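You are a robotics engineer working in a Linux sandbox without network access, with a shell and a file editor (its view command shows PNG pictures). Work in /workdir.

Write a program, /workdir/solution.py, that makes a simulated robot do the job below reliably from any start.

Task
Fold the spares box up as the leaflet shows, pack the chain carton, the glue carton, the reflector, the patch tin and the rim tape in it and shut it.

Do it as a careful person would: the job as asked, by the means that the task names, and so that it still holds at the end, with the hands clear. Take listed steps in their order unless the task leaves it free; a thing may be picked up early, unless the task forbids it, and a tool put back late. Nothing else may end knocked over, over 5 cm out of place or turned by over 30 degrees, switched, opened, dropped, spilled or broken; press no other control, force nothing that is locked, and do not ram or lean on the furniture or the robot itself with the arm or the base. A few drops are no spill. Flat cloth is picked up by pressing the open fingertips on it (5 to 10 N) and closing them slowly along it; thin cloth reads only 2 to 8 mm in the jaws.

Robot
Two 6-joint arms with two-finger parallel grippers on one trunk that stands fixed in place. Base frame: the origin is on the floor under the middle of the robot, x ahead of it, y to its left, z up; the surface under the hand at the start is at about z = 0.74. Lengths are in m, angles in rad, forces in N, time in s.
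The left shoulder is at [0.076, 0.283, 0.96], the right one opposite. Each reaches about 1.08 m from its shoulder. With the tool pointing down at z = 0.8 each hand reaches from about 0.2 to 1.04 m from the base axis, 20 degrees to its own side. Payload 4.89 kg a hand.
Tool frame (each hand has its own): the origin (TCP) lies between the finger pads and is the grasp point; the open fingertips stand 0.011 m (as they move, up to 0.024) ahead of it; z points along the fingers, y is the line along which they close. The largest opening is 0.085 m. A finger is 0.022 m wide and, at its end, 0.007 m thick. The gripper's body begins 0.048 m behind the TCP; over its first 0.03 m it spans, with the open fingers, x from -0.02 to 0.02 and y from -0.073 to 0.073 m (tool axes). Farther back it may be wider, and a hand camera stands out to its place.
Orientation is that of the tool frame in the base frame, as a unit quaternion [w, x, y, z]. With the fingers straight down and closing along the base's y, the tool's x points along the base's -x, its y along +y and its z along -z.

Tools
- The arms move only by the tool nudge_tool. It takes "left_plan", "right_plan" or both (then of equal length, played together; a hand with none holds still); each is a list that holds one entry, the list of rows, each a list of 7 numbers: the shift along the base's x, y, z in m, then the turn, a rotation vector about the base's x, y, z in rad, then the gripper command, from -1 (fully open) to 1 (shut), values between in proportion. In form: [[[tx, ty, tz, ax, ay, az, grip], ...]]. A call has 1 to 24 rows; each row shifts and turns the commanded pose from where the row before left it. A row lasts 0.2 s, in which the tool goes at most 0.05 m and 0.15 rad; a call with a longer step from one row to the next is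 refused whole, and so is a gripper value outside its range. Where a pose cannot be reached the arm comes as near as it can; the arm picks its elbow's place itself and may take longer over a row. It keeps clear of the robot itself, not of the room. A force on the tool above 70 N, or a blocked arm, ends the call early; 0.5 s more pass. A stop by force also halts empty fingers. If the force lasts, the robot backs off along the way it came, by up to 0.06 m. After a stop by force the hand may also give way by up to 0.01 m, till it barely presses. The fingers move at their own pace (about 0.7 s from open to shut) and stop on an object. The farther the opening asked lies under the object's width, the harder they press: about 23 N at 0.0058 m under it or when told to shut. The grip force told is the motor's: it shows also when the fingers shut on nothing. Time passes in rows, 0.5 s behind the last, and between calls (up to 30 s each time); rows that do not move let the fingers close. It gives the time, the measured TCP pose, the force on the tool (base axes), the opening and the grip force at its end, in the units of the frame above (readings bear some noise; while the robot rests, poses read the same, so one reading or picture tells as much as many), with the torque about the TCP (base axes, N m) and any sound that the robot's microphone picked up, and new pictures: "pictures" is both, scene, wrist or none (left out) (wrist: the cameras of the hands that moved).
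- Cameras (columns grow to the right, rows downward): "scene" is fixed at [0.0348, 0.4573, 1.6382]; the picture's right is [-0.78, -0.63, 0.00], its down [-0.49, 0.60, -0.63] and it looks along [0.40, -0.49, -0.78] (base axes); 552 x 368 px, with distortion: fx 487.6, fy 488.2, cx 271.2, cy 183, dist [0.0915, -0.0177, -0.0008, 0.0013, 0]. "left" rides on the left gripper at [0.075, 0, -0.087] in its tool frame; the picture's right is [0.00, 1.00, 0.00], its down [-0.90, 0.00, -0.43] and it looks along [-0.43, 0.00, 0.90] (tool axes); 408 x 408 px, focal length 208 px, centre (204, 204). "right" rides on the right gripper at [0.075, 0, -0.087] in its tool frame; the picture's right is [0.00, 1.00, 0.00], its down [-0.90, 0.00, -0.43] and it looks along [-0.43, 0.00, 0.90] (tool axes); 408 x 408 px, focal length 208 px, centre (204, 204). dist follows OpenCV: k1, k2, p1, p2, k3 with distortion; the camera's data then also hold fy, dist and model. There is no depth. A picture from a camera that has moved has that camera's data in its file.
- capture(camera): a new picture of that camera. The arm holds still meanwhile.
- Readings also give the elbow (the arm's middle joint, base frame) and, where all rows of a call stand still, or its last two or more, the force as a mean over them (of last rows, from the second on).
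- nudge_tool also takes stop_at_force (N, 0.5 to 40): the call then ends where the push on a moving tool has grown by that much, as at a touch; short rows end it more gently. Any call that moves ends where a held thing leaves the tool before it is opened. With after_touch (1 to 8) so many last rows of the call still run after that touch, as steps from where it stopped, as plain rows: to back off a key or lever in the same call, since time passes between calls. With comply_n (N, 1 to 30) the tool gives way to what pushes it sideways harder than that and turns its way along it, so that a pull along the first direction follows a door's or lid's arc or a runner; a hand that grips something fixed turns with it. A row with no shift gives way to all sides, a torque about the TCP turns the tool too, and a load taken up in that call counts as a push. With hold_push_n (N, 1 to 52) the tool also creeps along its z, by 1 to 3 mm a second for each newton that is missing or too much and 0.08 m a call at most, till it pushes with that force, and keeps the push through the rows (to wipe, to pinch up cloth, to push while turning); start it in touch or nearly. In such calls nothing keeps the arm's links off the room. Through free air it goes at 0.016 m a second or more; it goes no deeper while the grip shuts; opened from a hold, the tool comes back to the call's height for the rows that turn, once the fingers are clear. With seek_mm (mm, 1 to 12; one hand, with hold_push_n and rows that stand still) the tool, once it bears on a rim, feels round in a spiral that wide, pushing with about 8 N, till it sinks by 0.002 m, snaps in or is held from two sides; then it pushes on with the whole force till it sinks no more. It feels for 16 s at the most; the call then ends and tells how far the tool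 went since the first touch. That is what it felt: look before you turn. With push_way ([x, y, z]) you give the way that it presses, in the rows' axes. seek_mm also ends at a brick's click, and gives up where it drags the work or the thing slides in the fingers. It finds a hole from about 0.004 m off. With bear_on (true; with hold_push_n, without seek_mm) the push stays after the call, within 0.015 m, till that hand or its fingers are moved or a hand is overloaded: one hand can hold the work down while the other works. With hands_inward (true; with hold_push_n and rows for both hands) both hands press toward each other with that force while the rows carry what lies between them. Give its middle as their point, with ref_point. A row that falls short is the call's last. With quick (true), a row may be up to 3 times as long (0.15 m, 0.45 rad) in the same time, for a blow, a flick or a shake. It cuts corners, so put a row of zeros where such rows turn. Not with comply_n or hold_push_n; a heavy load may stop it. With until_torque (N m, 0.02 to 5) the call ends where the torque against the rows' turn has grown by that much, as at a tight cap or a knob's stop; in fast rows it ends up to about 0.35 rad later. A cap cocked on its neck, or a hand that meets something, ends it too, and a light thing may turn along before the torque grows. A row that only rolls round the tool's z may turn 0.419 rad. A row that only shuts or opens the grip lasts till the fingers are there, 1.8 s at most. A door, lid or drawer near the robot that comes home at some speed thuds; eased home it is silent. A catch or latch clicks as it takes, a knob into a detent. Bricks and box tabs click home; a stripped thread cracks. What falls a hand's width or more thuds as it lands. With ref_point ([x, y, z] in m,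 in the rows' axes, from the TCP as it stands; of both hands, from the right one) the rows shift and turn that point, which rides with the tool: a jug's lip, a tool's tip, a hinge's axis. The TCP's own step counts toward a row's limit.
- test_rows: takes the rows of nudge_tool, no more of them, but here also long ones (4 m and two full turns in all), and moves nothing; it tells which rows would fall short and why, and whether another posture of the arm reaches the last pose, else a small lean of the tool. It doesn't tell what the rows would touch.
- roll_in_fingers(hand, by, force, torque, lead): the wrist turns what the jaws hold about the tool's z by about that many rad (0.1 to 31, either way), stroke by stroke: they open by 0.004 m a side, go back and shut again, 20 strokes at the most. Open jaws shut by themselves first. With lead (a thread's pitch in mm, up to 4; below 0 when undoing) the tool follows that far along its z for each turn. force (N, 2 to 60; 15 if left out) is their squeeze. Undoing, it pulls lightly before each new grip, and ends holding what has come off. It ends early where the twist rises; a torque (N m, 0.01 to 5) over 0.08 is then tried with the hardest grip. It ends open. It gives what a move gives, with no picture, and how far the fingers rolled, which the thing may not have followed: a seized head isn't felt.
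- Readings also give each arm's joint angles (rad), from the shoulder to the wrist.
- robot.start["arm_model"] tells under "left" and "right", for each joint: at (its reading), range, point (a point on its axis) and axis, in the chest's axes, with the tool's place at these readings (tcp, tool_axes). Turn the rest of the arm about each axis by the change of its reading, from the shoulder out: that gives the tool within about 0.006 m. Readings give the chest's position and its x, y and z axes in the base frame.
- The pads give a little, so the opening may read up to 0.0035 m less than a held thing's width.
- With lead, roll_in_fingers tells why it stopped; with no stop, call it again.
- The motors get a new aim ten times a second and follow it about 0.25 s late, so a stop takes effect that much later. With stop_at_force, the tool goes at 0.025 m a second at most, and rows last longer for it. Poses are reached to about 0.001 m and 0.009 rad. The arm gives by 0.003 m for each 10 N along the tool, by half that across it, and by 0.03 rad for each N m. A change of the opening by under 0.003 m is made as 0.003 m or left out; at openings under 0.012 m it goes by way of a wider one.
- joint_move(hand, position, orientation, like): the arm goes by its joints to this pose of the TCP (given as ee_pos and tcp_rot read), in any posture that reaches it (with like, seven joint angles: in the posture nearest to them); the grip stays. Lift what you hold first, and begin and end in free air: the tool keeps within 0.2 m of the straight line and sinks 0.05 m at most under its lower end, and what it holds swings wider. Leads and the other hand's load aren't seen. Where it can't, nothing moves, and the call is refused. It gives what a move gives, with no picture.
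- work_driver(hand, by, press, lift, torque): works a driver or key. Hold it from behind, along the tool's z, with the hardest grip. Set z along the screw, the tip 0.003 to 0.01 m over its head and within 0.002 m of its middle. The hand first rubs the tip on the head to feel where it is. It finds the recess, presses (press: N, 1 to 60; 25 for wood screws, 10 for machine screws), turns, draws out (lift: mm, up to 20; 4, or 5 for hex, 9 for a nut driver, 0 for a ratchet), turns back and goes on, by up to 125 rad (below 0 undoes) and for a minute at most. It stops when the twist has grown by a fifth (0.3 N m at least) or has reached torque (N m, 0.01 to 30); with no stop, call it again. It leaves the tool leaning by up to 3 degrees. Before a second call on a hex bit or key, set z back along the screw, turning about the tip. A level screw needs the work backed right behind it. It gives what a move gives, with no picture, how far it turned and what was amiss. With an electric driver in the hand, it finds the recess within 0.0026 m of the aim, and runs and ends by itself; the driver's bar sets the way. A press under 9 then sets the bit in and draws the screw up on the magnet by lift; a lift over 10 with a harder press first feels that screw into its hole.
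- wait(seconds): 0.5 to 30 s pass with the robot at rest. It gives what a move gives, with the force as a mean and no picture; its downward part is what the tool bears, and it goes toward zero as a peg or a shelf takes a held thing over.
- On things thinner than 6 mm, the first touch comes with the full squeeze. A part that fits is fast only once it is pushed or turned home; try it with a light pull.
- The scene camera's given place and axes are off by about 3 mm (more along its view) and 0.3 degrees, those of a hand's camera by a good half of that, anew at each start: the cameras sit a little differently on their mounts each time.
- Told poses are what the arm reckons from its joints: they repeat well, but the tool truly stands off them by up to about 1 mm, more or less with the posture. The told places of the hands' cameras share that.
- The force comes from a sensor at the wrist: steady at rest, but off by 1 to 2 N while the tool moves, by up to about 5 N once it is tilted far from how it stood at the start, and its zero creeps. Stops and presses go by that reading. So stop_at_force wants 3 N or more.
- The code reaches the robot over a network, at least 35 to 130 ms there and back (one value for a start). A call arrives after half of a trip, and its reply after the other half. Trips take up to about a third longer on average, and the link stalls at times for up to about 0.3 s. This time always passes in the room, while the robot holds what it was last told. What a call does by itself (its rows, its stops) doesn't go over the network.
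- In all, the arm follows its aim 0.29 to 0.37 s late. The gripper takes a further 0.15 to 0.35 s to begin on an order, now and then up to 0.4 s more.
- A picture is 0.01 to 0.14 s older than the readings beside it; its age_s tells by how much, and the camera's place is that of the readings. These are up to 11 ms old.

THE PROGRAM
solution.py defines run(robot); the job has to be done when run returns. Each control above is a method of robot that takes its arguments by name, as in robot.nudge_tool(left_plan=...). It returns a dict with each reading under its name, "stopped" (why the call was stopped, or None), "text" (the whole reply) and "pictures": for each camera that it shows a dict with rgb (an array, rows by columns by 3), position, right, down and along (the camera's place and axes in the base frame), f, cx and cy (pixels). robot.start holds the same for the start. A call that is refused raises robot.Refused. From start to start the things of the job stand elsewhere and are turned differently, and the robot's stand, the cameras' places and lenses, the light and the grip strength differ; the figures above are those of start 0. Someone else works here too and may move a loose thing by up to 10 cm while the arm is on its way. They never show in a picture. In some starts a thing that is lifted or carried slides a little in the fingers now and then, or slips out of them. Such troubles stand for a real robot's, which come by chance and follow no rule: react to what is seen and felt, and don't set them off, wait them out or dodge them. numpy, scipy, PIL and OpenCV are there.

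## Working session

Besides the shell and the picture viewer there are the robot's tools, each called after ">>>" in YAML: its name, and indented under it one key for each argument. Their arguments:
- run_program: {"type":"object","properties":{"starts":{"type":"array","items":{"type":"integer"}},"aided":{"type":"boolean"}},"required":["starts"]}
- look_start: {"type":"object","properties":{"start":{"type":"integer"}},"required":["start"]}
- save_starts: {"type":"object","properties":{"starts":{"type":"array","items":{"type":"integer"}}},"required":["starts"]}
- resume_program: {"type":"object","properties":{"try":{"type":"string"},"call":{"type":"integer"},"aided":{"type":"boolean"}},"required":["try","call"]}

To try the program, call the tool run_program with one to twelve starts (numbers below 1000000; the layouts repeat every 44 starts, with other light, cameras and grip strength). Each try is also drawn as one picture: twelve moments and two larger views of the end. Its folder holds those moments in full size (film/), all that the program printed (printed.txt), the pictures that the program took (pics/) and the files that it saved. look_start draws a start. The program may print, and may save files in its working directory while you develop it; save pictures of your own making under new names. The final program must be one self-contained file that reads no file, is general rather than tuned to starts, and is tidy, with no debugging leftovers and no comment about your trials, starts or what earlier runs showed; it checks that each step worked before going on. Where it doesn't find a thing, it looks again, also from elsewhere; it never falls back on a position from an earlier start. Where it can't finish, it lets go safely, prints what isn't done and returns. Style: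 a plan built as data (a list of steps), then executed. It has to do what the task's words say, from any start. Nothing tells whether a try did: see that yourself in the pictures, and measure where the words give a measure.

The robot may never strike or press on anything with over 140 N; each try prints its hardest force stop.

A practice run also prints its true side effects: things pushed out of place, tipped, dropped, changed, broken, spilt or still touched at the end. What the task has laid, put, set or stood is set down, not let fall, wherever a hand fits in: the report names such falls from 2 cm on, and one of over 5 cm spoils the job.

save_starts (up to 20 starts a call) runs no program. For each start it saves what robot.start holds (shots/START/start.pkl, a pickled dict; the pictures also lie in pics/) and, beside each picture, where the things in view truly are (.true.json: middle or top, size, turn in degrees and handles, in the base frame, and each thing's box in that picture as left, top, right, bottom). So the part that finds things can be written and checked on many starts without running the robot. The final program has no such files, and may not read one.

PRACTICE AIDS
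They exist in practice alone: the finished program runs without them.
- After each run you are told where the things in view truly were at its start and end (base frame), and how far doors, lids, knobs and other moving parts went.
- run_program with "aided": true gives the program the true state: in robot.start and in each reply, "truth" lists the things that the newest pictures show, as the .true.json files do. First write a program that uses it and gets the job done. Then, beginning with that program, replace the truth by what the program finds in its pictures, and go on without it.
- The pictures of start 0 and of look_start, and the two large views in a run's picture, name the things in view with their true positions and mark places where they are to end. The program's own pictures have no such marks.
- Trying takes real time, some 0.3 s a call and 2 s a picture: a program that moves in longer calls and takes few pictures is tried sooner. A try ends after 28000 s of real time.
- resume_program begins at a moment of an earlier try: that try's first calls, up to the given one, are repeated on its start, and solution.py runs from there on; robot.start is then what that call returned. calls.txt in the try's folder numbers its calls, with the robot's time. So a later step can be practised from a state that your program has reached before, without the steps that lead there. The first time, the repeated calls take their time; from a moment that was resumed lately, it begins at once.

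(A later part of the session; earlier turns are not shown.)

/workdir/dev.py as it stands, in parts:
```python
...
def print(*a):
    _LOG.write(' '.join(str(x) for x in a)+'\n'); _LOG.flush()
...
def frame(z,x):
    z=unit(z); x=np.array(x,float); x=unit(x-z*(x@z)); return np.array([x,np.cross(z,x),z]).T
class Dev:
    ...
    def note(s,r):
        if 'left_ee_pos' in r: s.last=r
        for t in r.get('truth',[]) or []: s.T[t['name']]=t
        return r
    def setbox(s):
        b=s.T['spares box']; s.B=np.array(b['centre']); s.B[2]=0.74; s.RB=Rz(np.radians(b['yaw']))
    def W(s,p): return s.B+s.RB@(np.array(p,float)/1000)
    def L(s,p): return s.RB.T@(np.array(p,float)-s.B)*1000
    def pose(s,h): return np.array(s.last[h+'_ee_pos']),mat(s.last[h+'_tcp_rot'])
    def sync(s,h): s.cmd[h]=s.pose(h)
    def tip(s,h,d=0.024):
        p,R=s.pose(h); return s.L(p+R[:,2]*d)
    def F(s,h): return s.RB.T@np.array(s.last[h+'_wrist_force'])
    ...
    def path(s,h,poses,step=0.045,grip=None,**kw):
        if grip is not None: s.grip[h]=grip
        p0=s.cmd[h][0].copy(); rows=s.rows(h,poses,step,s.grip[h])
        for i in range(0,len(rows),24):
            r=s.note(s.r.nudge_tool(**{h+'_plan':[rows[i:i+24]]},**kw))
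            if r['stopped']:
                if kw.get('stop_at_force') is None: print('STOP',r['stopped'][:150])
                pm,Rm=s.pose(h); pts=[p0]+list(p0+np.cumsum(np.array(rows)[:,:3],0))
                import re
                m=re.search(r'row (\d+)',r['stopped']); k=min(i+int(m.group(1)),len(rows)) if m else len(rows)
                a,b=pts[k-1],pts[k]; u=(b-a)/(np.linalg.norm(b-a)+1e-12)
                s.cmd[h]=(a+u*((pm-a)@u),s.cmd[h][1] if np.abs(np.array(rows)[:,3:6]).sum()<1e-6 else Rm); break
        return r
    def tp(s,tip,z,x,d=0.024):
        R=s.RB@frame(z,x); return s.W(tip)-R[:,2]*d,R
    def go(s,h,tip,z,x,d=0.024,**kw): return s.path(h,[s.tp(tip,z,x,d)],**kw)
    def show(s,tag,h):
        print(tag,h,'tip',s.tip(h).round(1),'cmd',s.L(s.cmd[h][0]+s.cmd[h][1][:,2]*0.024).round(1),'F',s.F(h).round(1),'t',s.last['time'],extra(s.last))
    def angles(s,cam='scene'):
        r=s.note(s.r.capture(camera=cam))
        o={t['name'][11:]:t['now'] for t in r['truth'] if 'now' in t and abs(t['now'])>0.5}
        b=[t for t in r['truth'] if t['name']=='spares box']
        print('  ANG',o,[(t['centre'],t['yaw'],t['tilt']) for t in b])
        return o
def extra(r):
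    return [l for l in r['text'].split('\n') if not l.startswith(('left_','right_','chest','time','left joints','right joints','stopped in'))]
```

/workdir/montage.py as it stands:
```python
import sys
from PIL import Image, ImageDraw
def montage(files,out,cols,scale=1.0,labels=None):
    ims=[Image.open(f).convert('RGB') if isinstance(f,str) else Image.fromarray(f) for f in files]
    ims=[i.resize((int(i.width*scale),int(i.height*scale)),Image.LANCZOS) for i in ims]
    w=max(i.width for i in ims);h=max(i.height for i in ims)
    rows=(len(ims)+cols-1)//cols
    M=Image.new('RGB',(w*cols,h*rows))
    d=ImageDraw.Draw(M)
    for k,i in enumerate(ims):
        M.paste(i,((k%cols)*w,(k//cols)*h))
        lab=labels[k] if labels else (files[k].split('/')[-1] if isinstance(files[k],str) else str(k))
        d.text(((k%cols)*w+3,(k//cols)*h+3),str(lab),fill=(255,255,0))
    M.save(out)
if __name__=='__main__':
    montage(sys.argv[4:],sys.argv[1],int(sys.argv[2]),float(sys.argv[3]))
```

```bash
cd /workdir; cat > exp.py <<'E'
def run(robot):
    d=Dev(robot); d.setbox()
    dn=[0,0,-1]; X=[1,0,0]
    d.go('left',[175,0,150],[0,0.0,-1],X,grip=1)
    zr=[0.0,-0.3,-1]
    d.go('right',[-50,0,150],zr,[0,1,0],grip=1)
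    r=d.go('right',[-50,0,12],zr,[0,1,0]); d.show('near','right')
    r=d.go('right',[-50,0,-5],zr,[0,1,0],step=0.002,stop_at_force=5); d.show('touch','right')
    r=d.note(robot.nudge_tool(right_plan=[[[0,0,0,0,0,0,1]]*5],hold_push_n=30,bear_on=True,push_way=[0,0,-1])); d.show('bear','right')
    z=0.2
    d.sync('left')
    d.go('left',[172,0,10],dn,X); d.show('near','left'); d.sync('left')
    r=d.go('left',[172,0,z],dn,X); d.show('up','left')
    r=d.go('left',[160,0,z],dn,X,step=0.001,stop_at_force=4); d.show('edge','left')
    x=d.tip('left')[0]
    Lr=53.3; pre=4
    P=lambda a,r:[x-Lr+r*np.cos(np.radians(a)),0,z+r*np.sin(np.radians(a))]
    d.path('left',[d.tp(P(a,Lr-pre),dn,X) for a in [0,0,2,5,10,15,20,25,30,35,40,45]]); d.show('arc','left'); d.angles()
    d.path('left',[d.tp(P(a,Lr-pre),dn,X) for a in [50,55,60]]); d.show('arc','left'); d.angles()
    p,R=d.cmd['left']
    d.path('left',[(p+d.RB@[0.04,0,0],R)],step=0.01); print('released'); d.angles()
    robot.wait(seconds=10); d.angles()
    d.go('left',[175,0,3],dn,X); d.angles()
    d.go('left',[160,0,4],dn,X,step=0.005); d.show('in','left');d.angles()
    d.go('left',[150,0,15],dn,X,step=0.005); d.show('in','left');d.angles()
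    for a in [50,60,70,80,90,100,110,120,130,140]:
        t=np.radians(a); hh=25 if a<110 else 30 if a<130 else 20
        xx=x-Lr+(hh/np.tan(t)+1.5/np.sin(t) if a<=90 else 53.3*np.cos(t)+1.5)
        d.go('left',[xx,0,hh],dn,X,step=0.005); d.show('push%d'%a,'left'); d.angles()
        if a in (70,90,110,130,140):
            p,R=d.cmd['left']
            d.path('left',[(p+d.RB@[0.045,0,0],R)],step=0.01); print('released'); d.angles()
            d.path('left',[(p,R)],step=0.01)
    d.go('left',[170,0,60],dn,X); d.angles()
    robot.wait(seconds=10); d.angles()
    robot.wait(seconds=30); d.angles()
E
cat dev.py exp.py > solution.py
```

```text
(no output)
```

>>> run_program:
  starts: [13]
  aided: true

```text
start 13: the program ran to its end; ended at 114 s after 63 calls; force stops 0; side effects: spares box is still touched; picture: runs/011_start13/film.png
truly, at the start (base frame, m): spares box middle [0.438, -0.156, 0.741], turned -171.0 degrees; chain carton middle [0.608, 0.302, 0.76], turned -10.0 degrees; spares box inside top [0.438, -0.157, 0.743], turned -171.0 degrees; glue carton middle [0.597, 0.233, 0.759], turned -17.0 degrees; reflector middle [0.538, 0.181, 0.758], turned -8.0 degrees; patch tin middle [0.618, 0.144, 0.758], turned -3.0 degrees; rim tape middle [0.532, 0.102, 0.757], turned -13.0 degrees; spares board middle [0.583, 0.193, 0.744], turned -13.0 degrees; spares box left side middle [0.564, -0.136, 0.741], turned to 0.0 degrees (shut 90.0, open 0.0); spares box left back ear middle [0.583, -0.252, 0.741], turned to 0.0 degrees (shut 90.0, open 0.0); spares box left front ear middle [0.546, -0.019, 0.741], turned to -0.0 degrees (shut 90.0, open 0.0); spares box back wall middle [0.456, -0.272, 0.741], turned to -0.0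 degrees (shut 90.0, open 0.0); box leaflet middle [0.798, -0.225, 0.873], turned -86.0 degrees; spares box front wall middle [0.419, -0.039, 0.741], turned to -0.0 degrees (shut 90.0, open 0.0); spares box wall top middle [0.415, -0.009, 0.741], turned to -0.0 degrees (shut 90.0, open 0.0); spares box left lid wing middle [0.591, -0.369, 0.741], turned to 0.0 degrees (shut 90.0, open 0.0)
truly, at the end (base frame, m): spares box middle [0.44, -0.155, 0.741], turned -171.0 degrees; chain carton middle [0.608, 0.302, 0.76], turned -10.0 degrees; spares box inside top [0.44, -0.157, 0.743], turned -171.0 degrees; glue carton middle [0.597, 0.233, 0.759], turned -17.0 degrees; reflector middle [0.538, 0.181, 0.758], turned -8.0 degrees; patch tin middle [0.618, 0.144, 0.758], turned -3.0 degrees; rim tape middle [0.532, 0.102, 0.757], turned -13.0 degrees; spares box left side middle [0.567, -0.136, 0.742], turned to 0.1 degrees (shut 90.0, open 0.0); spares box right side middle [0.314, -0.175, 0.742], turned to 0.0 degrees (shut 90.0, open 0.0); spares box back wall middle [0.458, -0.272, 0.741], turned to 0.1 degrees (shut 90.0, open 0.0); spares box left back ear middle [0.585, -0.252, 0.742], turned to 0.1 degrees (shut 90.0, open 0.0); spares box front wall middle [0.422, -0.039, 0.742], turned to 0.0 degrees (shut 90.0, open 0.0); spares box left front ear middle [0.548, -0.019, 0.742], turned to 0.0 degrees (shut 90.0, open 0.0); spares box right back ear middle [0.332, -0.291, 0.742], turned to 0.1 degrees (shut 90.0, open 0.0); spares box wall top middle [0.417, -0.009, 0.742], turned to -0.0 degrees (shut 90.0, open 0.0); spares box right front ear middle [0.295, -0.059, 0.742], turned to -0.0 degrees (shut 90.0, open 0.0)
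truly, parts that move: spares box left side turns from 90 (shut) to 0 (open) degrees: 0 at the start, 0 to 0.1 on the way, 0.1 at the end; spares box left back ear turns from 90 (shut) to 0 (open) degrees: 0 at the start, 0 to 0.1 on the way, 0.1 at the end; spares box left front ear turns from 90 (shut) to 0 (open) degrees: -0 at the start, -0 to -0 on the way, 0 at the end; spares box back wall turns from 90 (shut) to 0 (open) degrees: -0 at the start, -0 to 0.1 on the way, 0.1 at the end; spares box front wall turns from 90 (shut) to 0 (open) degrees: -0 at the start, -0 to -0 on the way, 0 at the end; spares box wall top turns from 90 (shut) to 0 (open) degrees: -0 at the start, -0 to -0 on the way, -0 at the end; spares box left lid wing turns from 90 (shut) to 0 (open) degrees: 0 at the start, 0 to 0 on the way, 0 at the end; spares box right side turns from 90 (shut) to 0 (open) degrees: 0 at the start, 0 to 0 on the way, 0 at the end
```

```bash
cd /workdir; R=$(ls -d runs/* | tail -1); cat $R/log.txt
```

```text
near right tip [-50.1  -0.   12.2] cmd [-50.  -0.  12.] F [ 0.7 -1.   0.2] t 8.7 []
touch right tip [-50.1   0.1   5.8] cmd [-50.   -0.    5.8] F [-0.8 -2.1  1.8] t 10.6 []
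bear right tip [-50.1   0.2   5.4] cmd [-50.   -0.    5.8] F [ 6.4 -2.5 31.1] t 12.4 []
near left tip [172.5   0.   10.4] cmd [172.   0.  10.] F [-0.8  0.5  0.7] t 14.0 []
up left tip [171.2  -0.6   0.4] cmd [172.    0.    0.2] F [-0.4  0.6  0.3] t 15.0 []
edge left tip [165.7  -0.3   0.3] cmd [165.6   0.    0.2] F [1.8 0.2 0.3] t 17.5 []
arc left tip [147.4  -0.4  34.8] cmd [147.2  -0.   35.1] F [-0.3  0.1  0.6] t 20.7 []
  ANG {} [([0.44, -0.155, 0.741], -171.0, 0)]
arc left tip [136.7  -0.6  42.7] cmd [137.   -0.   42.9] F [-0.5  0.1  0. ] t 22.3 []
  ANG {} [([0.44, -0.155, 0.741], -171.0, 0)]
released
  ANG {} [([0.44, -0.155, 0.741], -171.0, 0)]
  ANG {} [([0.44, -0.155, 0.741], -171.0, 0)]
  ANG {} [([0.44, -0.155, 0.741], -171.0, 0)]
in left tip [159.6   0.    3.7] cmd [160.  -0.   4.] F [-0.6  1.   0.3] t 37.6 []
  ANG {} [([0.44, -0.155, 0.741], -171.0, 0)]
in left tip [149.3   0.2  15.1] cmd [150.   0.  15.] F [-0.9  0.1  0.1] t 39.1 []
  ANG {} [([0.44, -0.155, 0.741], -171.0, 0)]
push50 left tip [134.7   0.1  25.1] cmd [135.3  -0.   25. ] F [-0.   0.4 -0.4] t 40.9 []
  ANG {} [([0.44, -0.155, 0.741], -171.0, 0)]
push60 left tip [128.5  -0.3  25.4] cmd [128.6   0.   25. ] F [-0.8  0.1  0.4] t 42.2 []
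  ANG {} [([0.44, -0.155, 0.741], -171.0, 0)]
push70 left tip [123.3  -0.3  24.8] cmd [123.1   0.   25. ] F [-0.6  0.2  0. ] t 43.5 []
  ANG {} [([0.44, -0.155, 0.741], -171.0, 0)]
released
  ANG {} [([0.44, -0.155, 0.741], -171.0, 0)]
push80 left tip [118.4  -0.3  25.4] cmd [118.3   0.   25. ] F [-0.7  0.6 -0.2] t 48.4 []
  ANG {} [([0.44, -0.155, 0.741], -171.0, 0)]
push90 left tip [113.8   0.3  25.1] cmd [113.9  -0.   25. ] F [-0.8  0.2 -0.3] t 49.5 []
  ANG {} [([0.44, -0.155, 0.741], -171.0, 0)]
released
  ANG {} [([0.44, -0.155, 0.741], -171.0, 0)]
push100 left tip [107.5  -0.1  25.1] cmd [104.6  -0.   25. ] F [-0.7  0.4 -0.3] t 54.6 []
  ANG {} [([0.44, -0.155, 0.741], -171.0, 0)]
push110 left tip [107.6  -0.1  25. ] cmd [95.7  0.  30. ] F [-0.8  0.  -0.3] t 55.7 ['left hand out of reach, approached as far as the arm can: row 1 (row 1: the arm would meet the other arm; short by 0.003 m and 0.0 rad)']
  ANG {} [([0.44, -0.155, 0.741], -171.0, 0)]
released
  ANG {} [([0.44, -0.155, 0.741], -171.0, 0)]
push120 left tip [107.2  -0.4  25.2] cmd [87.2 -0.  30. ] F [-0.5  0.6  0. ] t 60.6 ['left hand out of reach, approached as far as the arm can: row 1 (row 1: the arm would meet the other arm; short by 0.004 m and 0.0 rad)']
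  ANG {} [([0.44, -0.155, 0.741], -171.0, 0)]
push130 left tip [107.2  -0.4  25.3] cmd [79.6  0.  20. ] F [-0.6  0.7  0. ] t 61.7 ['left hand out of reach, approached as far as the arm can: row 1 (row 1: the arm would meet the other arm; short by 0.004 m and 0.0 rad)']
  ANG {} [([0.44, -0.155, 0.741], -171.0, 0)]
released
  ANG {} [([0.44, -0.155, 0.741], -171.0, 0)]
push140 left tip [107.1  -0.5  24.9] cmd [73.1 -0.  20. ] F [-0.9  0.7  0. ] t 66.6 ['left hand out of reach, approached as far as the arm can: row 1 (row 1: the arm would meet the other arm; short by 0.003 m and 0.0 rad)']
  ANG {} [([0.44, -0.155, 0.741], -171.0, 0)]
released
  ANG {} [([0.44, -0.155, 0.741], -171.0, 0)]
  ANG {} [([0.44, -0.155, 0.741], -171.0, 0)]
  ANG {} [([0.44, -0.155, 0.741], -171.0, 0)]
  ANG {} [([0.44, -0.155, 0.741], -171.0, 0)]
```

```bash
cd /workdir; cat >> dev.py <<'E'
def hold(d,h,P,z,x,N=30):
    d.go(h,[P[0],P[1],100],z,x,grip=1); d.sync(h)
    d.go(h,[P[0],P[1],12],z,x)
    d.go(h,[P[0],P[1],-5],z,x,step=0.002,stop_at_force=5)
    d.note(d.r.nudge_tool(**{h+'_plan':[[[0,0,0,0,0,0,1]]*5]},hold_push_n=N,bear_on=True,push_way=[0,0,-1])); d.show('bear',h); d.sync(h)
E
cat > exp.py <<'E'
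def run(robot):
    d=Dev(robot); d.setbox()
    dn=[0,0,-1]; X=[1,0,0]
    d.go('left',[175,0,150],[0,0.0,-1],X,grip=1)
    hold(d,'right',[-50,0],[0,-0.3,-1],[0,1,0],40)
    h='left'
    def trial(tag,zt,xt,off,pre,grip=1,dd=0.0237,step=0.002):
        # off: contact corner in tool frame (mm) relative to tip
        R=d.RB@frame(zt,xt); o=R@(np.array(off)/1000+[0,0,dd])
        T=lambda P:(d.W(P)-o,R)
        C=lambda: d.L(d.pose(h)[0]+d.pose(h)[1]@(np.array(off)/1000+[0,0,dd]))
        d.sync(h); d.path(h,[T([162,0,40])],grip=grip); d.sync(h); d.path(h,[T([160,0,8])]); d.sync(h)
        z=0.4+abs(zt[0])*4.5*(1 if grip<0 else 2)
        d.path(h,[T([160,0,z])],step=0.004)
        d.path(h,[T([148,0,z])],step=0.001,stop_at_force=4); x=C()[0]; f0=np.array([-0.6,0,0.3])
        Lr=53.3; out=[]
        P=lambda a,r:[x-Lr+r*np.cos(np.radians(a)),0,z+r*np.sin(np.radians(a))]
        print(tag,'edge',C().round(1))
        for a in [0,4,8,12,16,20,25,30,35,40,45,50]:
            d.path(h,[T(P(a,Lr-pre))],step=step); f=d.F(h)-f0; c=C()
            out.append('%d:(%.1f,%.1f|%.1f,%.1f)'%(a,c[0],c[2],f[0],f[2]))
            if a>0 and np.linalg.norm(f)<1.2: break
        print('   ',' '.join(out)); 
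        d.path(h,[T([165,0,40])]); return d.angles()
    for t in [('xside pre2.5',dn,X,[-11,0,0],2.5),('xside pre4',dn,X,[-11,0,0],4),('xside pre6',dn,X,[-11,0,0],6),
              ('pad tilt15 pre3',[-0.27,0,-1],[0,1,0],[0,42.5,0],3,-1,0.0128),('pad tilt15 pre5',[-0.27,0,-1],[0,1,0],[0,42.5,0],5,-1,0.0128)]:
        a=trial(*t)
        if a.get('right side',0)>3: break
E
cat dev.py exp.py > solution.py; python3 -c "
exec(open('dev.py').read().replace('def print','def _p'))
print(frame([-0.27,0,-1],[0,1,0]))"
```

```text
[[ 0.      0.9654 -0.2607]
 [ 1.      0.      0.    ]
 [ 0.     -0.2607 -0.9654]]
```

>>> run_program:
  starts: [14]
  aided: true

```text
start 14: the program ran to its end; ended at 98 s after 82 calls; force stops 0; side effects: spares box is still touched; picture: runs/012_start14/film.png
truly, at the start (base frame, m): spares box middle [0.453, -0.174, 0.741], turned -176.0 degrees; chain carton middle [0.315, 0.117, 0.76], turned 114.0 degrees; spares box inside top [0.453, -0.176, 0.743], turned -176.0 degrees; glue carton middle [0.379, 0.146, 0.759], turned 107.0 degrees; reflector middle [0.455, 0.125, 0.758], turned 116.0 degrees; patch tin middle [0.442, 0.213, 0.758], turned 121.0 degrees; rim tape middle [0.524, 0.164, 0.757], turned 111.0 degrees; box leaflet middle [0.722, -0.183, 0.873], turned -83.0 degrees; spares box left back ear middle [0.589, -0.282, 0.741], turned to 0.0 degrees (shut 90.0, open 0.0); spares box left side middle [0.581, -0.165, 0.741], turned to 0.0 degrees (shut 90.0, open 0.0); spares board middle [0.42, 0.157, 0.744], turned 111.0 degrees; spares box left lid wing middle [0.588, -0.4, 0.741], turned to 0.0 degrees (shut 90.0, open 0.0); spares box back wall middle [0.462, -0.292, 0.741], turned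 to -0.0 degrees (shut 90.0, open 0.0); spares box left front ear middle [0.572, -0.048, 0.741], turned to -0.0 degrees (shut 90.0, open 0.0); spares box lid middle [0.47, -0.405, 0.741], turned to 0.0 degrees (shut 90.0, open 0.0); spares box front wall middle [0.444, -0.056, 0.741], turned to -0.0 degrees (shut 90.0, open 0.0)
truly, at the end (base frame, m): spares box middle [0.454, -0.174, 0.741], turned -176.0 degrees; chain carton middle [0.315, 0.117, 0.76], turned 114.0 degrees; spares box inside top [0.455, -0.176, 0.743], turned -176.0 degrees; glue carton middle [0.379, 0.146, 0.759], turned 107.0 degrees; reflector middle [0.455, 0.125, 0.758], turned 116.0 degrees; patch tin middle [0.442, 0.213, 0.758], turned 121.0 degrees; rim tape middle [0.524, 0.164, 0.757], turned 111.0 degrees; spares box right side middle [0.327, -0.184, 0.742], turned to 0.0 degrees (shut 90.0, open 0.0); spares box left side middle [0.582, -0.165, 0.742], turned to 0.1 degrees (shut 90.0, open 0.0); spares box back wall middle [0.463, -0.292, 0.741], turned to 0.1 degrees (shut 90.0, open 0.0); spares box right front ear middle [0.318, -0.067, 0.742], turned to -0.0 degrees (shut 90.0, open 0.0); spares box right back ear middle [0.335, -0.301, 0.742], turned to 0.1 degrees (shut 90.0, open 0.0); spares box front wall middle [0.446, -0.056, 0.742], turned to 0.0 degrees (shut 90.0, open 0.0); spares box left back ear middle [0.591, -0.282, 0.742], turned to 0.1 degrees (shut 90.0, open 0.0); spares box left front ear middle [0.574, -0.048, 0.742], turned to 0.0 degrees (shut 90.0, open 0.0); spares box wall top middle [0.444, -0.027, 0.742], turned to -0.0 degrees (shut 90.0, open 0.0)
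truly, parts that move: spares box left back ear turns from 90 (shut) to 0 (open) degrees: 0 at the start, 0 to 0.1 on the way, 0.1 at the end; spares box left side turns from 90 (shut) to 0 (open) degrees: 0 at the start, 0 to 0.1 on the way, 0.1 at the end; spares box left lid wing turns from 90 (shut) to 0 (open) degrees: 0 at the start, 0 to 0 on the way, 0 at the end; spares box back wall turns from 90 (shut) to 0 (open) degrees: -0 at the start, -0 to 0.1 on the way, 0.1 at the end; spares box left front ear turns from 90 (shut) to 0 (open) degrees: -0 at the start, -0 to -0 on the way, 0 at the end; spares box lid turns from 90 (shut) to 0 (open) degrees: 0 at the start, 0 to 0 on the way, 0 at the end; spares box front wall turns from 90 (shut) to 0 (open) degrees: -0 at the start, -0 to -0 on the way, 0 at the end; spares box right side turns from 90 (shut) to 0 (open) degrees: 0 at the start, 0 to 11.5 on the way, 0 at the end
```

```bash
cd /workdir; R=$(ls -d runs/* | tail -1); cat $R/log.txt
```

```text
bear right tip [-49.7  -0.    5.6] cmd [-50.    0.    6.1] F [ 9.1 -0.  39.1] t 10.7 []
xside pre2.5 edge [154.6  -0.2   1. ]
    0:(154.5,0.7|7.6,1.2) 4:(154.1,3.8|6.8,-1.7) 8:(153.7,6.6|7.2,-2.4) 12:(153.1,9.8|6.5,-2.8) 16:(152.4,13.0|8.0,-3.4) 20:(149.1,18.1|1.0,-0.5)
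  ANG {} [([0.454, -0.174, 0.741], -176.0, 0)]
xside pre4 edge [157.1  -0.3   0.5]
    0:(153.8,0.4|3.5,0.6) 4:(153.6,2.8|3.3,-1.5) 8:(153.3,6.4|3.1,-0.9) 12:(151.7,10.7|0.9,-1.2) 16:(151.1,14.2|0.6,-0.9)
  ANG {'right side': 1.0} [([0.454, -0.174, 0.741], -176.0, 0)]
xside pre6 edge [159.7  -0.3   0.6]
    0:(153.6,0.4|1.7,1.8) 4:(153.8,2.7|1.2,-0.5) 8:(153.3,5.6|3.4,-0.6) 12:(152.1,9.2|0.9,-1.0) 16:(151.3,12.9|1.1,-0.8) 20:(149.9,15.7|1.0,-0.9) 25:(149.3,19.9|0.8,-0.9) 30:(147.6,23.0|1.1,-1.0) 35:(145.7,26.7|1.2,-0.7) 40:(142.7,30.1|1.2,-0.6) 45:(139.9,32.9|1.2,-0.9) 50:(137.3,35.9|1.1,-0.9)
  ANG {'right side': 1.1} [([0.454, -0.174, 0.741], -176.0, 0)]
pad tilt15 pre3 edge [147.9  -0.9   2.4]
    0:(144.6,2.1|2.5,0.4) 4:(144.7,5.5|0.8,-1.6) 8:(144.2,9.1|0.8,-1.5) 12:(143.2,12.1|0.9,-1.7) 16:(142.5,15.5|1.1,-1.5) 20:(141.5,19.3|0.7,-1.5) 25:(139.3,23.4|0.7,-1.6) 30:(138.1,27.8|1.0,-1.5) 35:(135.4,30.3|1.2,-1.6) 40:(132.7,34.7|1.2,-1.5) 45:(129.6,37.9|1.2,-1.5) 50:(126.0,41.0|1.2,-1.2)
  ANG {} [([0.454, -0.174, 0.741], -176.0, 0)]
pad tilt15 pre5 edge [148.1  -0.5   1.9]
    0:(143.6,2.3|2.1,0.4) 4:(143.1,5.0|0.9,-1.6) 8:(142.3,7.8|1.2,-1.5) 12:(141.0,12.1|1.4,-1.6) 16:(141.4,14.9|1.1,-1.8) 20:(139.9,18.5|1.4,-1.5) 25:(138.0,22.4|0.9,-1.7) 30:(136.9,25.3|1.2,-1.5) 35:(134.0,29.3|1.2,-1.8) 40:(131.5,32.3|1.3,-1.5) 45:(128.8,35.4|1.2,-1.6) 50:(125.7,38.5|1.2,-1.6)
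  ANG {} [([0.454, -0.174, 0.741], -176.0, 0)]
```

```bash
cd /workdir
cat > exp.py <<'E'
def run(robot):
    d=Dev(robot); d.setbox()
    dn=[0,0,-1]; X=[1,0,0]
    zr=[0.2,-0.5,-1]
    h='right'
    d.go(h,[0,70,100],zr,[0,1,0],grip=1); d.sync(h); d.go(h,[0,70,12],zr,[0,1,0])
    d.go(h,[0,70,-5],zr,[0,1,0],step=0.002,stop_at_force=5)
    v=d.RB@[0.003,0,0]
    d.note(robot.nudge_tool(right_plan=[[[0,0,0,0,0,0,1]]*3+[[*v,0,0,0,1]]*12],hold_push_n=10,push_way=[0,0,-1])); d.show('drag',h); d.sync(h)
    d.go(h,[36,70,150],zr,[0,1,0]); d.angles(); d.setbox(); print(d.T['spares box'])
    hold(d,'right',[-40,40],zr,[0,1,0],40)
    h='left'
    zl=[-0.6,0,-1]; xl=[0,-1,0]
    d.go(h,[200,0,150],zl,xl,grip=1); d.sync(h); d.go(h,[170,0,-15],zl,xl); d.sync(h)
    d.note(robot.wait(seconds=0.5)); f0=d.F(h); print('f0',f0)
    def P(a,r=50,o=6):
        t=np.radians(a); return [101.4+r*np.cos(t)+o*np.sin(t),0,1.5+r*np.sin(t)-o*np.cos(t)]
    def step(p,z=zl):
        d.go(h,p,z,xl,step=0.004); d.note(robot.wait(seconds=0.5)); f=d.F(h)-f0
        r=d.note(robot.capture(camera='left')); a=[t['now'] for t in r['truth'] if t['name']=='spares box right side']
        print('tip',d.tip(h).round(1),'F',f.round(1),'ang',a,extra(d.last))
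    for a in [-15,-10,-5,0,5,10,15,20,25,30,40,50]:
        step(P(a))
        if a in (20,30,50):
            p,R=d.cmd[h]; d.go(h,[175,0,P(a)[2]-15],zl,xl,step=0.004); d.note(robot.wait(seconds=0.5));print('released F',(d.F(h)-f0).round(1)); d.angles()
            d.go(h,[170,0,-15],zl,xl); d.go(h,P(0),zl,xl,step=0.004)
    for a in [60,70,80,90,100,110,120,130]:
        step(P(a,40))
        if a in (70,90,110,130):
            p,R=d.cmd[h]; d.go(h,[175,0,25],zl,xl,step=0.004); d.note(robot.wait(seconds=0.5));print('released F',(d.F(h)-f0).round(1)); d.angles()
    robot.wait(seconds=10); d.angles()
    robot.wait(seconds=30); d.angles()
E
cat dev.py exp.py > solution.py
```

```text
(no output)
```

>>> run_program:
  starts: [13]
  aided: true

```text
start 13: the program ran to its end; ended at 176 s after 105 calls; force stops 0; side effects: spares box is still touched; picture: runs/013_start13/film.png
truly, at the start (base frame, m): spares box middle [0.438, -0.156, 0.741], turned -171.0 degrees; chain carton middle [0.608, 0.302, 0.76], turned -10.0 degrees; spares box inside top [0.438, -0.157, 0.743], turned -171.0 degrees; glue carton middle [0.597, 0.233, 0.759], turned -17.0 degrees; reflector middle [0.538, 0.181, 0.758], turned -8.0 degrees; patch tin middle [0.618, 0.144, 0.758], turned -3.0 degrees; rim tape middle [0.532, 0.102, 0.757], turned -13.0 degrees; spares board middle [0.583, 0.193, 0.744], turned -13.0 degrees; spares box left side middle [0.564, -0.136, 0.741], turned to 0.0 degrees (shut 90.0, open 0.0); spares box left back ear middle [0.583, -0.252, 0.741], turned to 0.0 degrees (shut 90.0, open 0.0); spares box left front ear middle [0.546, -0.019, 0.741], turned to -0.0 degrees (shut 90.0, open 0.0); spares box back wall middle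 [0.456, -0.272, 0.741], turned to -0.0 degrees (shut 90.0, open 0.0); box leaflet middle [0.798, -0.225, 0.873], turned -86.0 degrees; spares box front wall middle [0.419, -0.039, 0.741], turned to -0.0 degrees (shut 90.0, open 0.0); spares box wall top middle [0.415, -0.009, 0.741], turned to -0.0 degrees (shut 90.0, open 0.0); spares box left lid wing middle [0.591, -0.369, 0.741], turned to 0.0 degrees (shut 90.0, open 0.0)
truly, at the end (base frame, m): spares box middle [0.419, -0.158, 0.741], turned -171.0 degrees; chain carton middle [0.608, 0.302, 0.76], turned -10.0 degrees; spares box inside top [0.419, -0.16, 0.743], turned -171.0 degrees; glue carton middle [0.597, 0.233, 0.759], turned -17.0 degrees; reflector middle [0.538, 0.181, 0.758], turned -8.0 degrees; patch tin middle [0.618, 0.144, 0.758], turned -3.0 degrees; rim tape middle [0.532, 0.102, 0.757], turned -13.0 degrees; spares box back wall middle [0.437, -0.275, 0.741], turned to 0.1 degrees (shut 90.0, open 0.0); spares box left side middle [0.545, -0.139, 0.742], turned to 0.2 degrees (shut 90.0, open 0.0); spares box left back ear middle [0.563, -0.255, 0.742], turned to 0.2 degrees (shut 90.0, open 0.0); spares box front wall middle [0.401, -0.041, 0.742], turned to -0.0 degrees (shut 90.0, open 0.0); spares box right side middle [0.292, -0.178, 0.742], turned to 0.1 degrees (shut 90.0, open 0.0); spares box right back ear middle [0.31, -0.294, 0.742], turned to 0.1 degrees (shut 90.0, open 0.0); spares box lid middle [0.454, -0.387, 0.742], turned to -0.1 degrees (shut 90.0, open 0.0); spares box left front ear middle [0.527, -0.023, 0.742], turned to -0.0 degrees (shut 90.0, open 0.0); spares box left lid wing middle [0.571, -0.372, 0.742], turned to 0.0 degrees (shut 90.0, open 0.0)
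truly, parts that move: spares box left side turns from 90 (shut) to 0 (open) degrees: 0 at the start, 0 to 0.2 on the way, 0.2 at the end; spares box left back ear turns from 90 (shut) to 0 (open) degrees: 0 at the start, 0 to 0.2 on the way, 0.2 at the end; spares box left front ear turns from 90 (shut) to 0 (open) degrees: -0 at the start, -0 to -0 on the way, -0 at the end; spares box back wall turns from 90 (shut) to 0 (open) degrees: -0 at the start, -0 to 0.1 on the way, 0.1 at the end; spares box front wall turns from 90 (shut) to 0 (open) degrees: -0 at the start, -0 to -0 on the way, -0 at the end; spares box wall top turns from 90 (shut) to 0 (open) degrees: -0 at the start, -0 to -0 on the way, -0 at the end; spares box left lid wing turns from 90 (shut) to 0 (open) degrees: 0 at the start, 0 to 0 on the way, 0 at the end; spares box right back ear turns from 90 (shut) to 0 (open) degrees: 0 at the start, 0 to 0.1 on the way, 0.1 at the end
```

```bash
cd /workdir; R=$(ls -d runs/* | tail -1); cat $R/log.txt
```

```text
drag right tip [34.4 71.1  7.5] cmd [ 0.  70.   7.8] F [-4.2 -1.1  8.5] t 10.2 []
  ANG {} [([0.417, -0.158, 0.741], -171.0, 0)]
{'name': 'spares box', 'centre': [0.417, -0.158, 0.741], 'size': [0.203, 0.183, 0.003], 'yaw': -171.0, 'tilt': 0, 'foot_top_z': [0.74, 0.743]}
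bear right tip [-40.5  40.2   7. ] cmd [-40.   40.    8.1] F [ 6.9 -4.3 39.2] t 17.8 []
f0 [-0.6132  0.6033  0.2   ]
tip [182.  -19.7 152.5] F [-0.2 -0.1  0.2] ang [0.1] []
tip [183.8 -19.6 156.2] F [ 0.2  0.6 -0.4] ang [0.1] []
tip [184.4 -19.9 160. ] F [ 0.7  0.5 -0.4] ang [0.1] []
tip [185.4 -19.3 164.2] F [-0.5  0.8 -0.5] ang [0.1] []
tip [185.5 -19.8 169.3] F [-0.1  0.8 -0.9] ang [0.1] []
tip [185.3 -20.  173.7] F [ 0.1  0.3 -0.9] ang [0.1] []
tip [185.1 -19.7 177.5] F [-0.2  0.3 -0.4] ang [0.1] []
tip [184.3 -19.9 182.6] F [-0.1  0.2 -0.6] ang [0.1] []
released F [ 0.2  0.7 -0.4]
  ANG {} [([0.417, -0.158, 0.741], -171.0, 0)]
tip [167.9 -19.5 196.6] F [ 0.2  0.9 -0.8] ang [0.1] []
tip [166.  -19.8 200.7] F [ 1.1  0.2 -0.7] ang [0.1] []
released F [-0.5  0.4 -0.8]
  ANG {} [([0.418, -0.158, 0.741], -171.0, 0)]
tip [162.  -20.  207.8] F [ 0.7  0.1 -0.5] ang [0.1] []
tip [157.2 -20.2 215.3] F [ 0.4  0.6 -0.6] ang [0.1] []
released F [0.2 0.1 0. ]
  ANG {} [([0.418, -0.158, 0.741], -171.0, 0)]
tip [145.4 -19.6 211.8] F [ 0.3 -0.  -0.6] ang [0.1] []
tip [139.6 -19.6 215.8] F [-0.8  0.8 -0.6] ang [0.1] []
released F [-0.2  0.6 -0.8]
  ANG {} [([0.418, -0.158, 0.741], -171.0, 0)]
tip [133.  -19.7 217.9] F [ 0.7  0.3 -0.9] ang [0.1] []
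tip [126.1 -19.4 220.2] F [ 0.2  0.5 -0.8] ang [0.1] []
released F [ 0.1  0.6 -0.1]
  ANG {} [([0.418, -0.158, 0.741], -171.0, 0)]
tip [118.8 -19.4 219.3] F [0.1 0.1 0. ] ang [0.1] []
tip [111.7 -19.9 218.6] F [ 0.   0.2 -0.4] ang [0.1] []
released F [ 0.1  0.2 -0.4]
  ANG {} [([0.418, -0.158, 0.741], -171.0, 0)]
tip [103.8 -19.7 215.9] F [ 0.9  0.2 -0.9] ang [0.1] []
tip [ 97.6 -19.8 212.8] F [ 0.5  0.4 -0.2] ang [0.1] []
released F [-0.1  0.3 -0.3]
  ANG {} [([0.418, -0.158, 0.741], -171.0, 0)]
  ANG {} [([0.419, -0.158, 0.741], -171.0, 0)]
  ANG {} [([0.419, -0.158, 0.741], -171.0, 0)]
```

```bash
cd /workdir; cat > vis.py <<'E'
import numpy as np, cv2, pickle, json
def project(cam,P):
    P=np.asarray(P,float); d=P-np.array(cam['position'])
    x=d@np.array(cam['right']); y=d@np.array(cam['down']); z=d@np.array(cam['along'])
    zz=np.where(z>1e-3,z,np.nan); x=x/zz; y=y/zz
    if cam.get('dist') is not None:
        k1,k2,p1,p2,k3=cam['dist']; r2=x*x+y*y; r2=np.where(r2>1.2,np.nan,r2); g=1+r2*(k1+r2*(k2+r2*k3))
        x,y=x*g+2*p1*x*y+p2*(r2+2*x*x),y*g+p1*(r2+2*y*y)+2*p2*x*y
    return np.stack([cam['cx']+cam['f']*x,cam['cy']+cam.get('fy',cam['f'])*y],-1)
def ortho(cam,origin,ex,ey,nx,ny):
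    i,j=np.meshgrid(np.arange(nx),np.arange(ny))
    P=np.array(origin)+i[...,None]*np.array(ex)+j[...,None]*np.array(ey)
    uv=np.nan_to_num(project(cam,P)-0.5,nan=-10).astype(np.float32)
    return cv2.remap(np.asarray(cam['rgb']),uv[...,0],uv[...,1],cv2.INTER_LINEAR)
def start(i): return pickle.load(open(f'/workdir/shots/{i}/start.pkl','rb'))
def truth(i):
    T={}
    for c in ['scene','left','right']:
        for t in json.load(open(f'/workdir/shots/{i}/pics/000_{c}.true.json'))['things']: T[t['name']]=t
    return T
def loadpic(f):
    from PIL import Image
    c=json.load(open(f.replace('.png','.json'))); c['rgb']=np.array(Image.open(f).convert('RGB')); return c
E
python3 - <<'E'
from vis import *
from montage import *
ims=[]
for i in range(44):
    c=start(i)['pictures']['scene']
    ims.append(ortho(c,[1.05,0.5,0.742],[0,-0.004,0],[-0.004,0,0],300,230))
montage(ims,'tmp/m.png',7,0.9,labels=list(range(44)))
E
cat runs/013_start13/calls.txt | head -14
```

```text
1 3.4 s nudge_tool
2 4.7 s nudge_tool
3 6.4 s nudge_tool
4 10.2 s nudge_tool
5 11.8 s nudge_tool
6 11.9 s capture
7 13.1 s nudge_tool
8 14.3 s nudge_tool
9 16.0 s nudge_tool
10 17.8 s nudge_tool
11 22.4 s nudge_tool
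12 23.4 s nudge_tool
13 24.5 s wait
14 25.5 s nudge_tool
```

View /workdir/tmp/m.png

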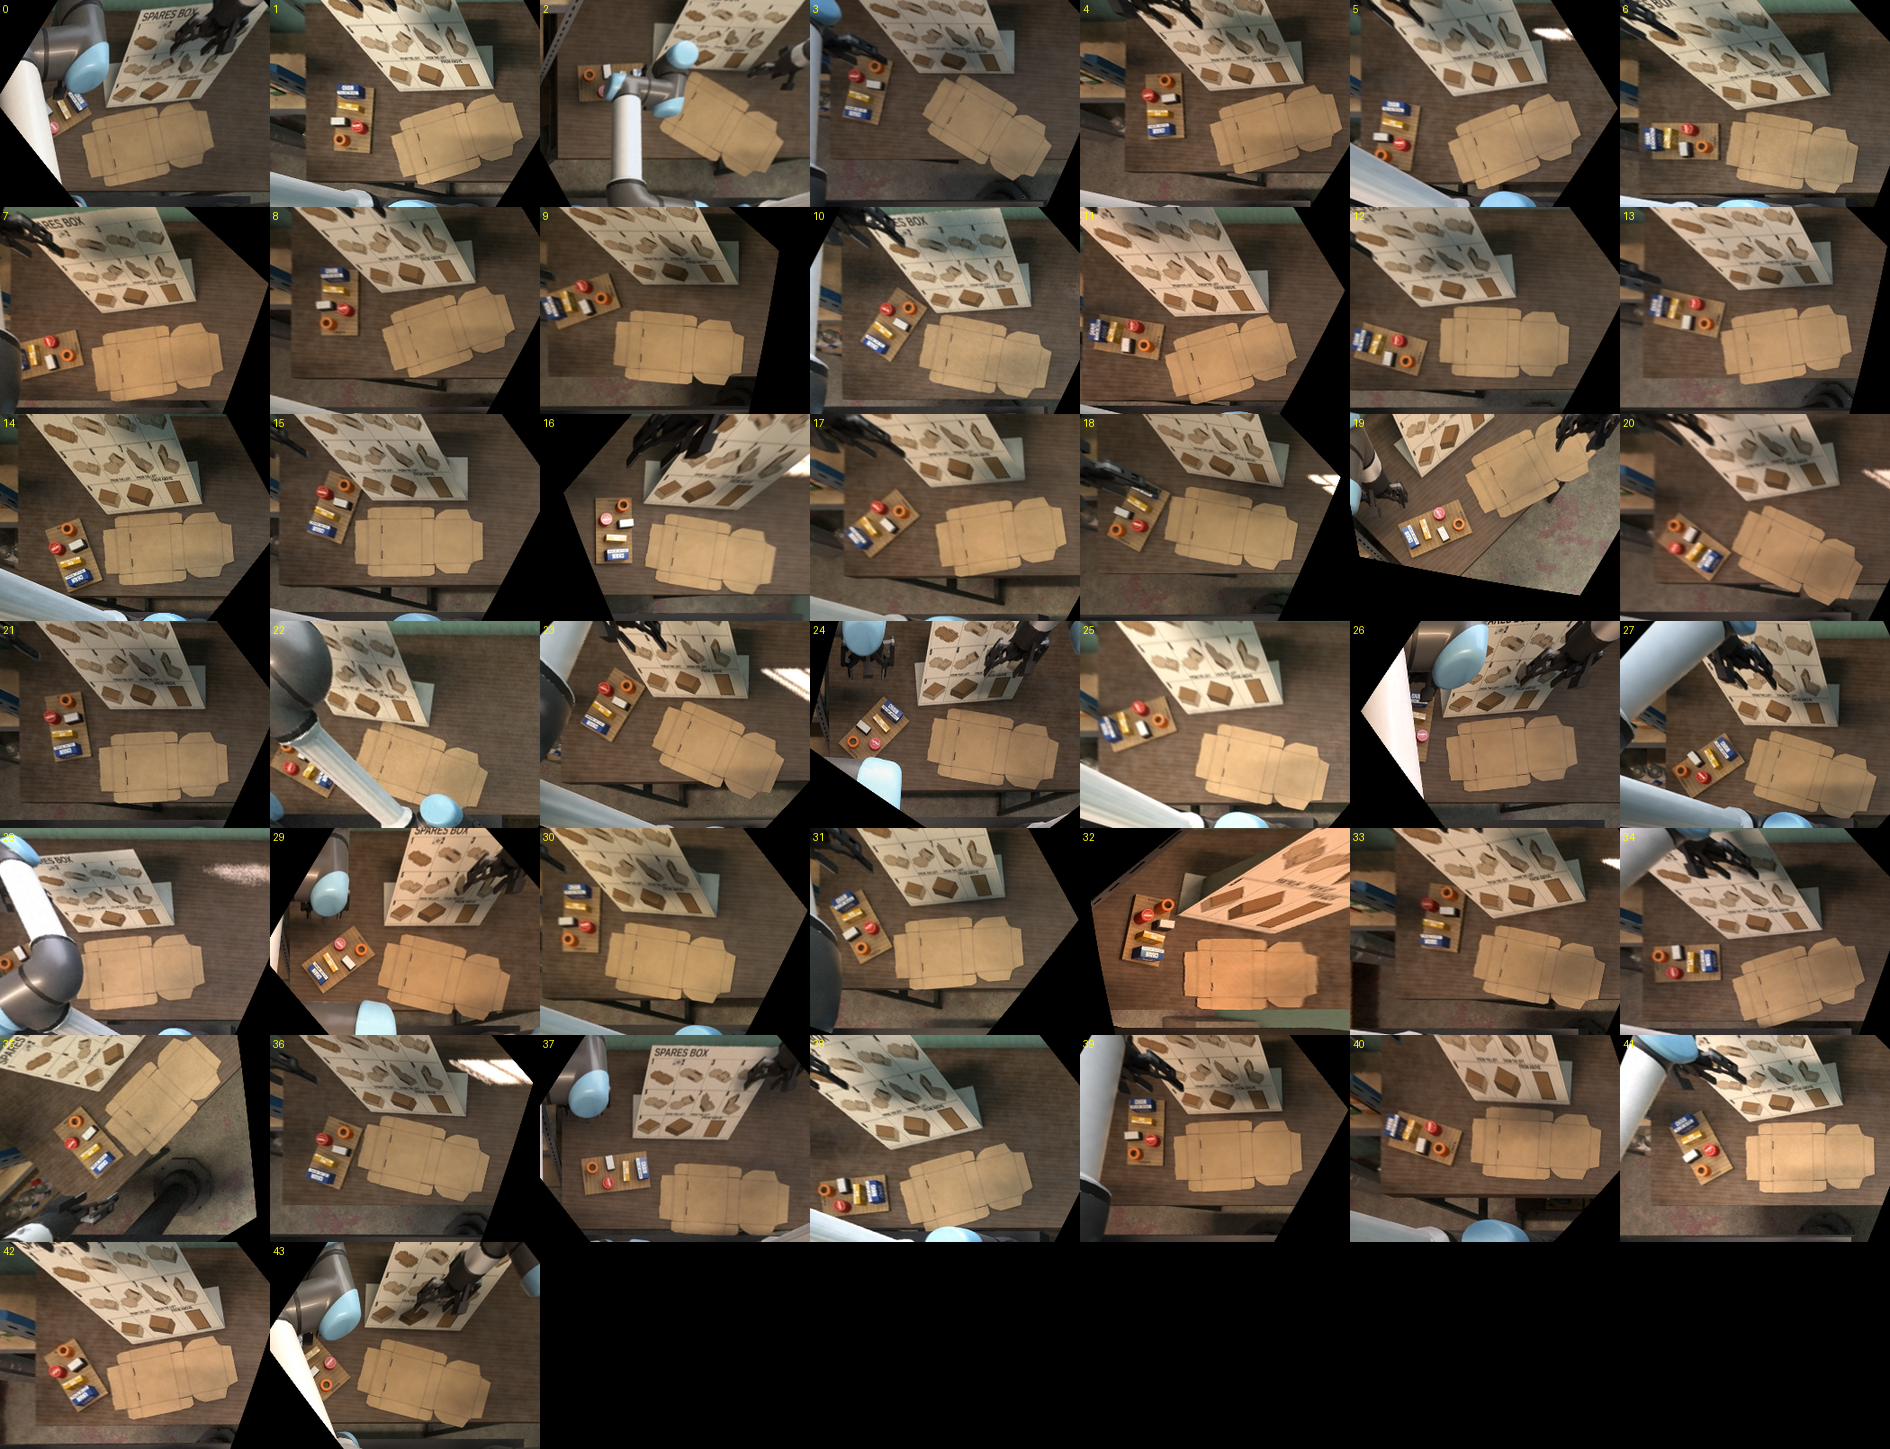

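```bash
cd /workdir
python3 - <<'E'
s=open('dev.py').read()
s=s.replace("            if r['stopped']:\n","            if 'out of reach' in r['text']: print('SHORT',[l for l in r['text'].split('\\n') if 'out of reach' in l][0][-130:]); s.sync(h); break\n            if r['stopped']:\n")
open('dev.py','w').write(s)
s=open('exp.py').read()
s=s.replace("[[*v,0,0,0,1]]*12","[[*v,0,0,0,1]]*16").replace("zr=[0.2,-0.5,-1]","zr=[0.0,-0.4,-1]").replace("d.go(h,[36,70,150]","d.go(h,[48,70,150]").replace("[0,1,0]","[1,0,0]").replace("[-40,40]","[-40,20]")
open('exp.py','w').write(s)
E
cat dev.py exp.py > solution.py
```

```text
(no output)
```

>>> run_program:
  starts: [31]
  aided: true

```text
start 31: the program ran to its end; ended at 176 s after 104 calls; force stops 0; side effects: spares box is still touched; picture: runs/014_start31/film.png
truly, at the start (base frame, m): spares box middle [0.499, -0.082, 0.741], turned -175.0 degrees; chain carton middle [0.712, 0.32, 0.76], turned -58.0 degrees; spares box inside top [0.499, -0.084, 0.743], turned -175.0 degrees; glue carton middle [0.652, 0.283, 0.759], turned -65.0 degrees; reflector middle [0.574, 0.293, 0.758], turned -56.0 degrees; patch tin middle [0.6, 0.208, 0.758], turned -51.0 degrees; rim tape middle [0.511, 0.245, 0.757], turned -61.0 degrees; spares box left side middle [0.627, -0.072, 0.741], turned to 0.0 degrees (shut 90.0, open 0.0); spares board middle [0.613, 0.266, 0.744], turned -61.0 degrees; spares box back wall middle [0.509, -0.2, 0.741], turned to -0.0 degrees (shut 90.0, open 0.0); spares box left back ear middle [0.636, -0.189, 0.741], turned to 0.0 degrees (shut 90.0, open 0.0); spares box front wall middle [0.49, 0.036, 0.741], turned to -0.0 degrees (shut 90.0, open 0.0); spares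 box left front ear middle [0.618, 0.045, 0.741], turned to -0.0 degrees (shut 90.0, open 0.0); box leaflet middle [0.825, -0.149, 0.873], turned -84.0 degrees; spares box wall top middle [0.487, 0.066, 0.741], turned to -0.0 degrees (shut 90.0, open 0.0); spares box right side middle [0.372, -0.092, 0.741], turned to 0.0 degrees (shut 90.0, open 0.0)
truly, at the end (base frame, m): spares box middle [0.471, -0.084, 0.741], turned -176.0 degrees; chain carton middle [0.712, 0.32, 0.76], turned -58.0 degrees; spares box inside top [0.471, -0.086, 0.743], turned -176.0 degrees; glue carton middle [0.652, 0.283, 0.759], turned -65.0 degrees; patch tin middle [0.6, 0.208, 0.758], turned -51.0 degrees; spares box right side middle [0.357, -0.092, 0.765], turned to 63.7 degrees (shut 90.0, open 0.0); spares box left side middle [0.598, -0.075, 0.742], turned to 0.3 degrees (shut 90.0, open 0.0); spares box back wall middle [0.479, -0.202, 0.742], turned to 0.2 degrees (shut 90.0, open 0.0); spares box left back ear middle [0.606, -0.192, 0.742], turned to 0.3 degrees (shut 90.0, open 0.0); spares box right back ear middle [0.366, -0.209, 0.765], turned to 0.1 degrees (shut 90.0, open 0.0); spares box right front ear middle [0.349, 0.025, 0.765], turned to -0.0 degrees (shut 90.0, open 0.0); spares box front wall middle [0.462, 0.034, 0.742], turned to 0.3 degrees (shut 90.0, open 0.0); spares box left front ear middle [0.59, 0.042, 0.742], turned to -0.0 degrees (shut 90.0, open 0.0); spares box wall top middle [0.46, 0.064, 0.742], turned to -0.0 degrees (shut 90.0, open 0.0); spares box lid middle [0.487, -0.315, 0.742], turned to -0.3 degrees (shut 90.0, open 0.0); spares box inner wall middle [0.458, 0.093, 0.742], turned to -0.0 degrees (shut 90.0, open 0.0)
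truly, parts that move: spares box left side turns from 90 (shut) to 0 (open) degrees: 0 at the start, 0 to 0.3 on the way, 0.3 at the end; spares box back wall turns from 90 (shut) to 0 (open) degrees: -0 at the start, -0 to 0.2 on the way, 0.2 at the end; spares box left back ear turns from 90 (shut) to 0 (open) degrees: 0 at the start, 0 to 0.3 on the way, 0.3 at the end; spares box front wall turns from 90 (shut) to 0 (open) degrees: -0 at the start, -0 to 0.4 on the way, 0.3 at the end; spares box left front ear turns from 90 (shut) to 0 (open) degrees: -0 at the start, -0 to -0 on the way, -0 at the end; spares box wall top turns from 90 (shut) to 0 (open) degrees: -0 at the start, -0 to -0 on the way, -0 at the end; spares box right side turns from 90 (shut) to 0 (open) degrees: 0 at the start, 0 to 117.4 on the way, 63.7 at the end; spares box right back ear turns from 90 (shut) to 0 (open) degrees: 0 at the start, 0 to 0.1 on the way, 0.1 at the end
```

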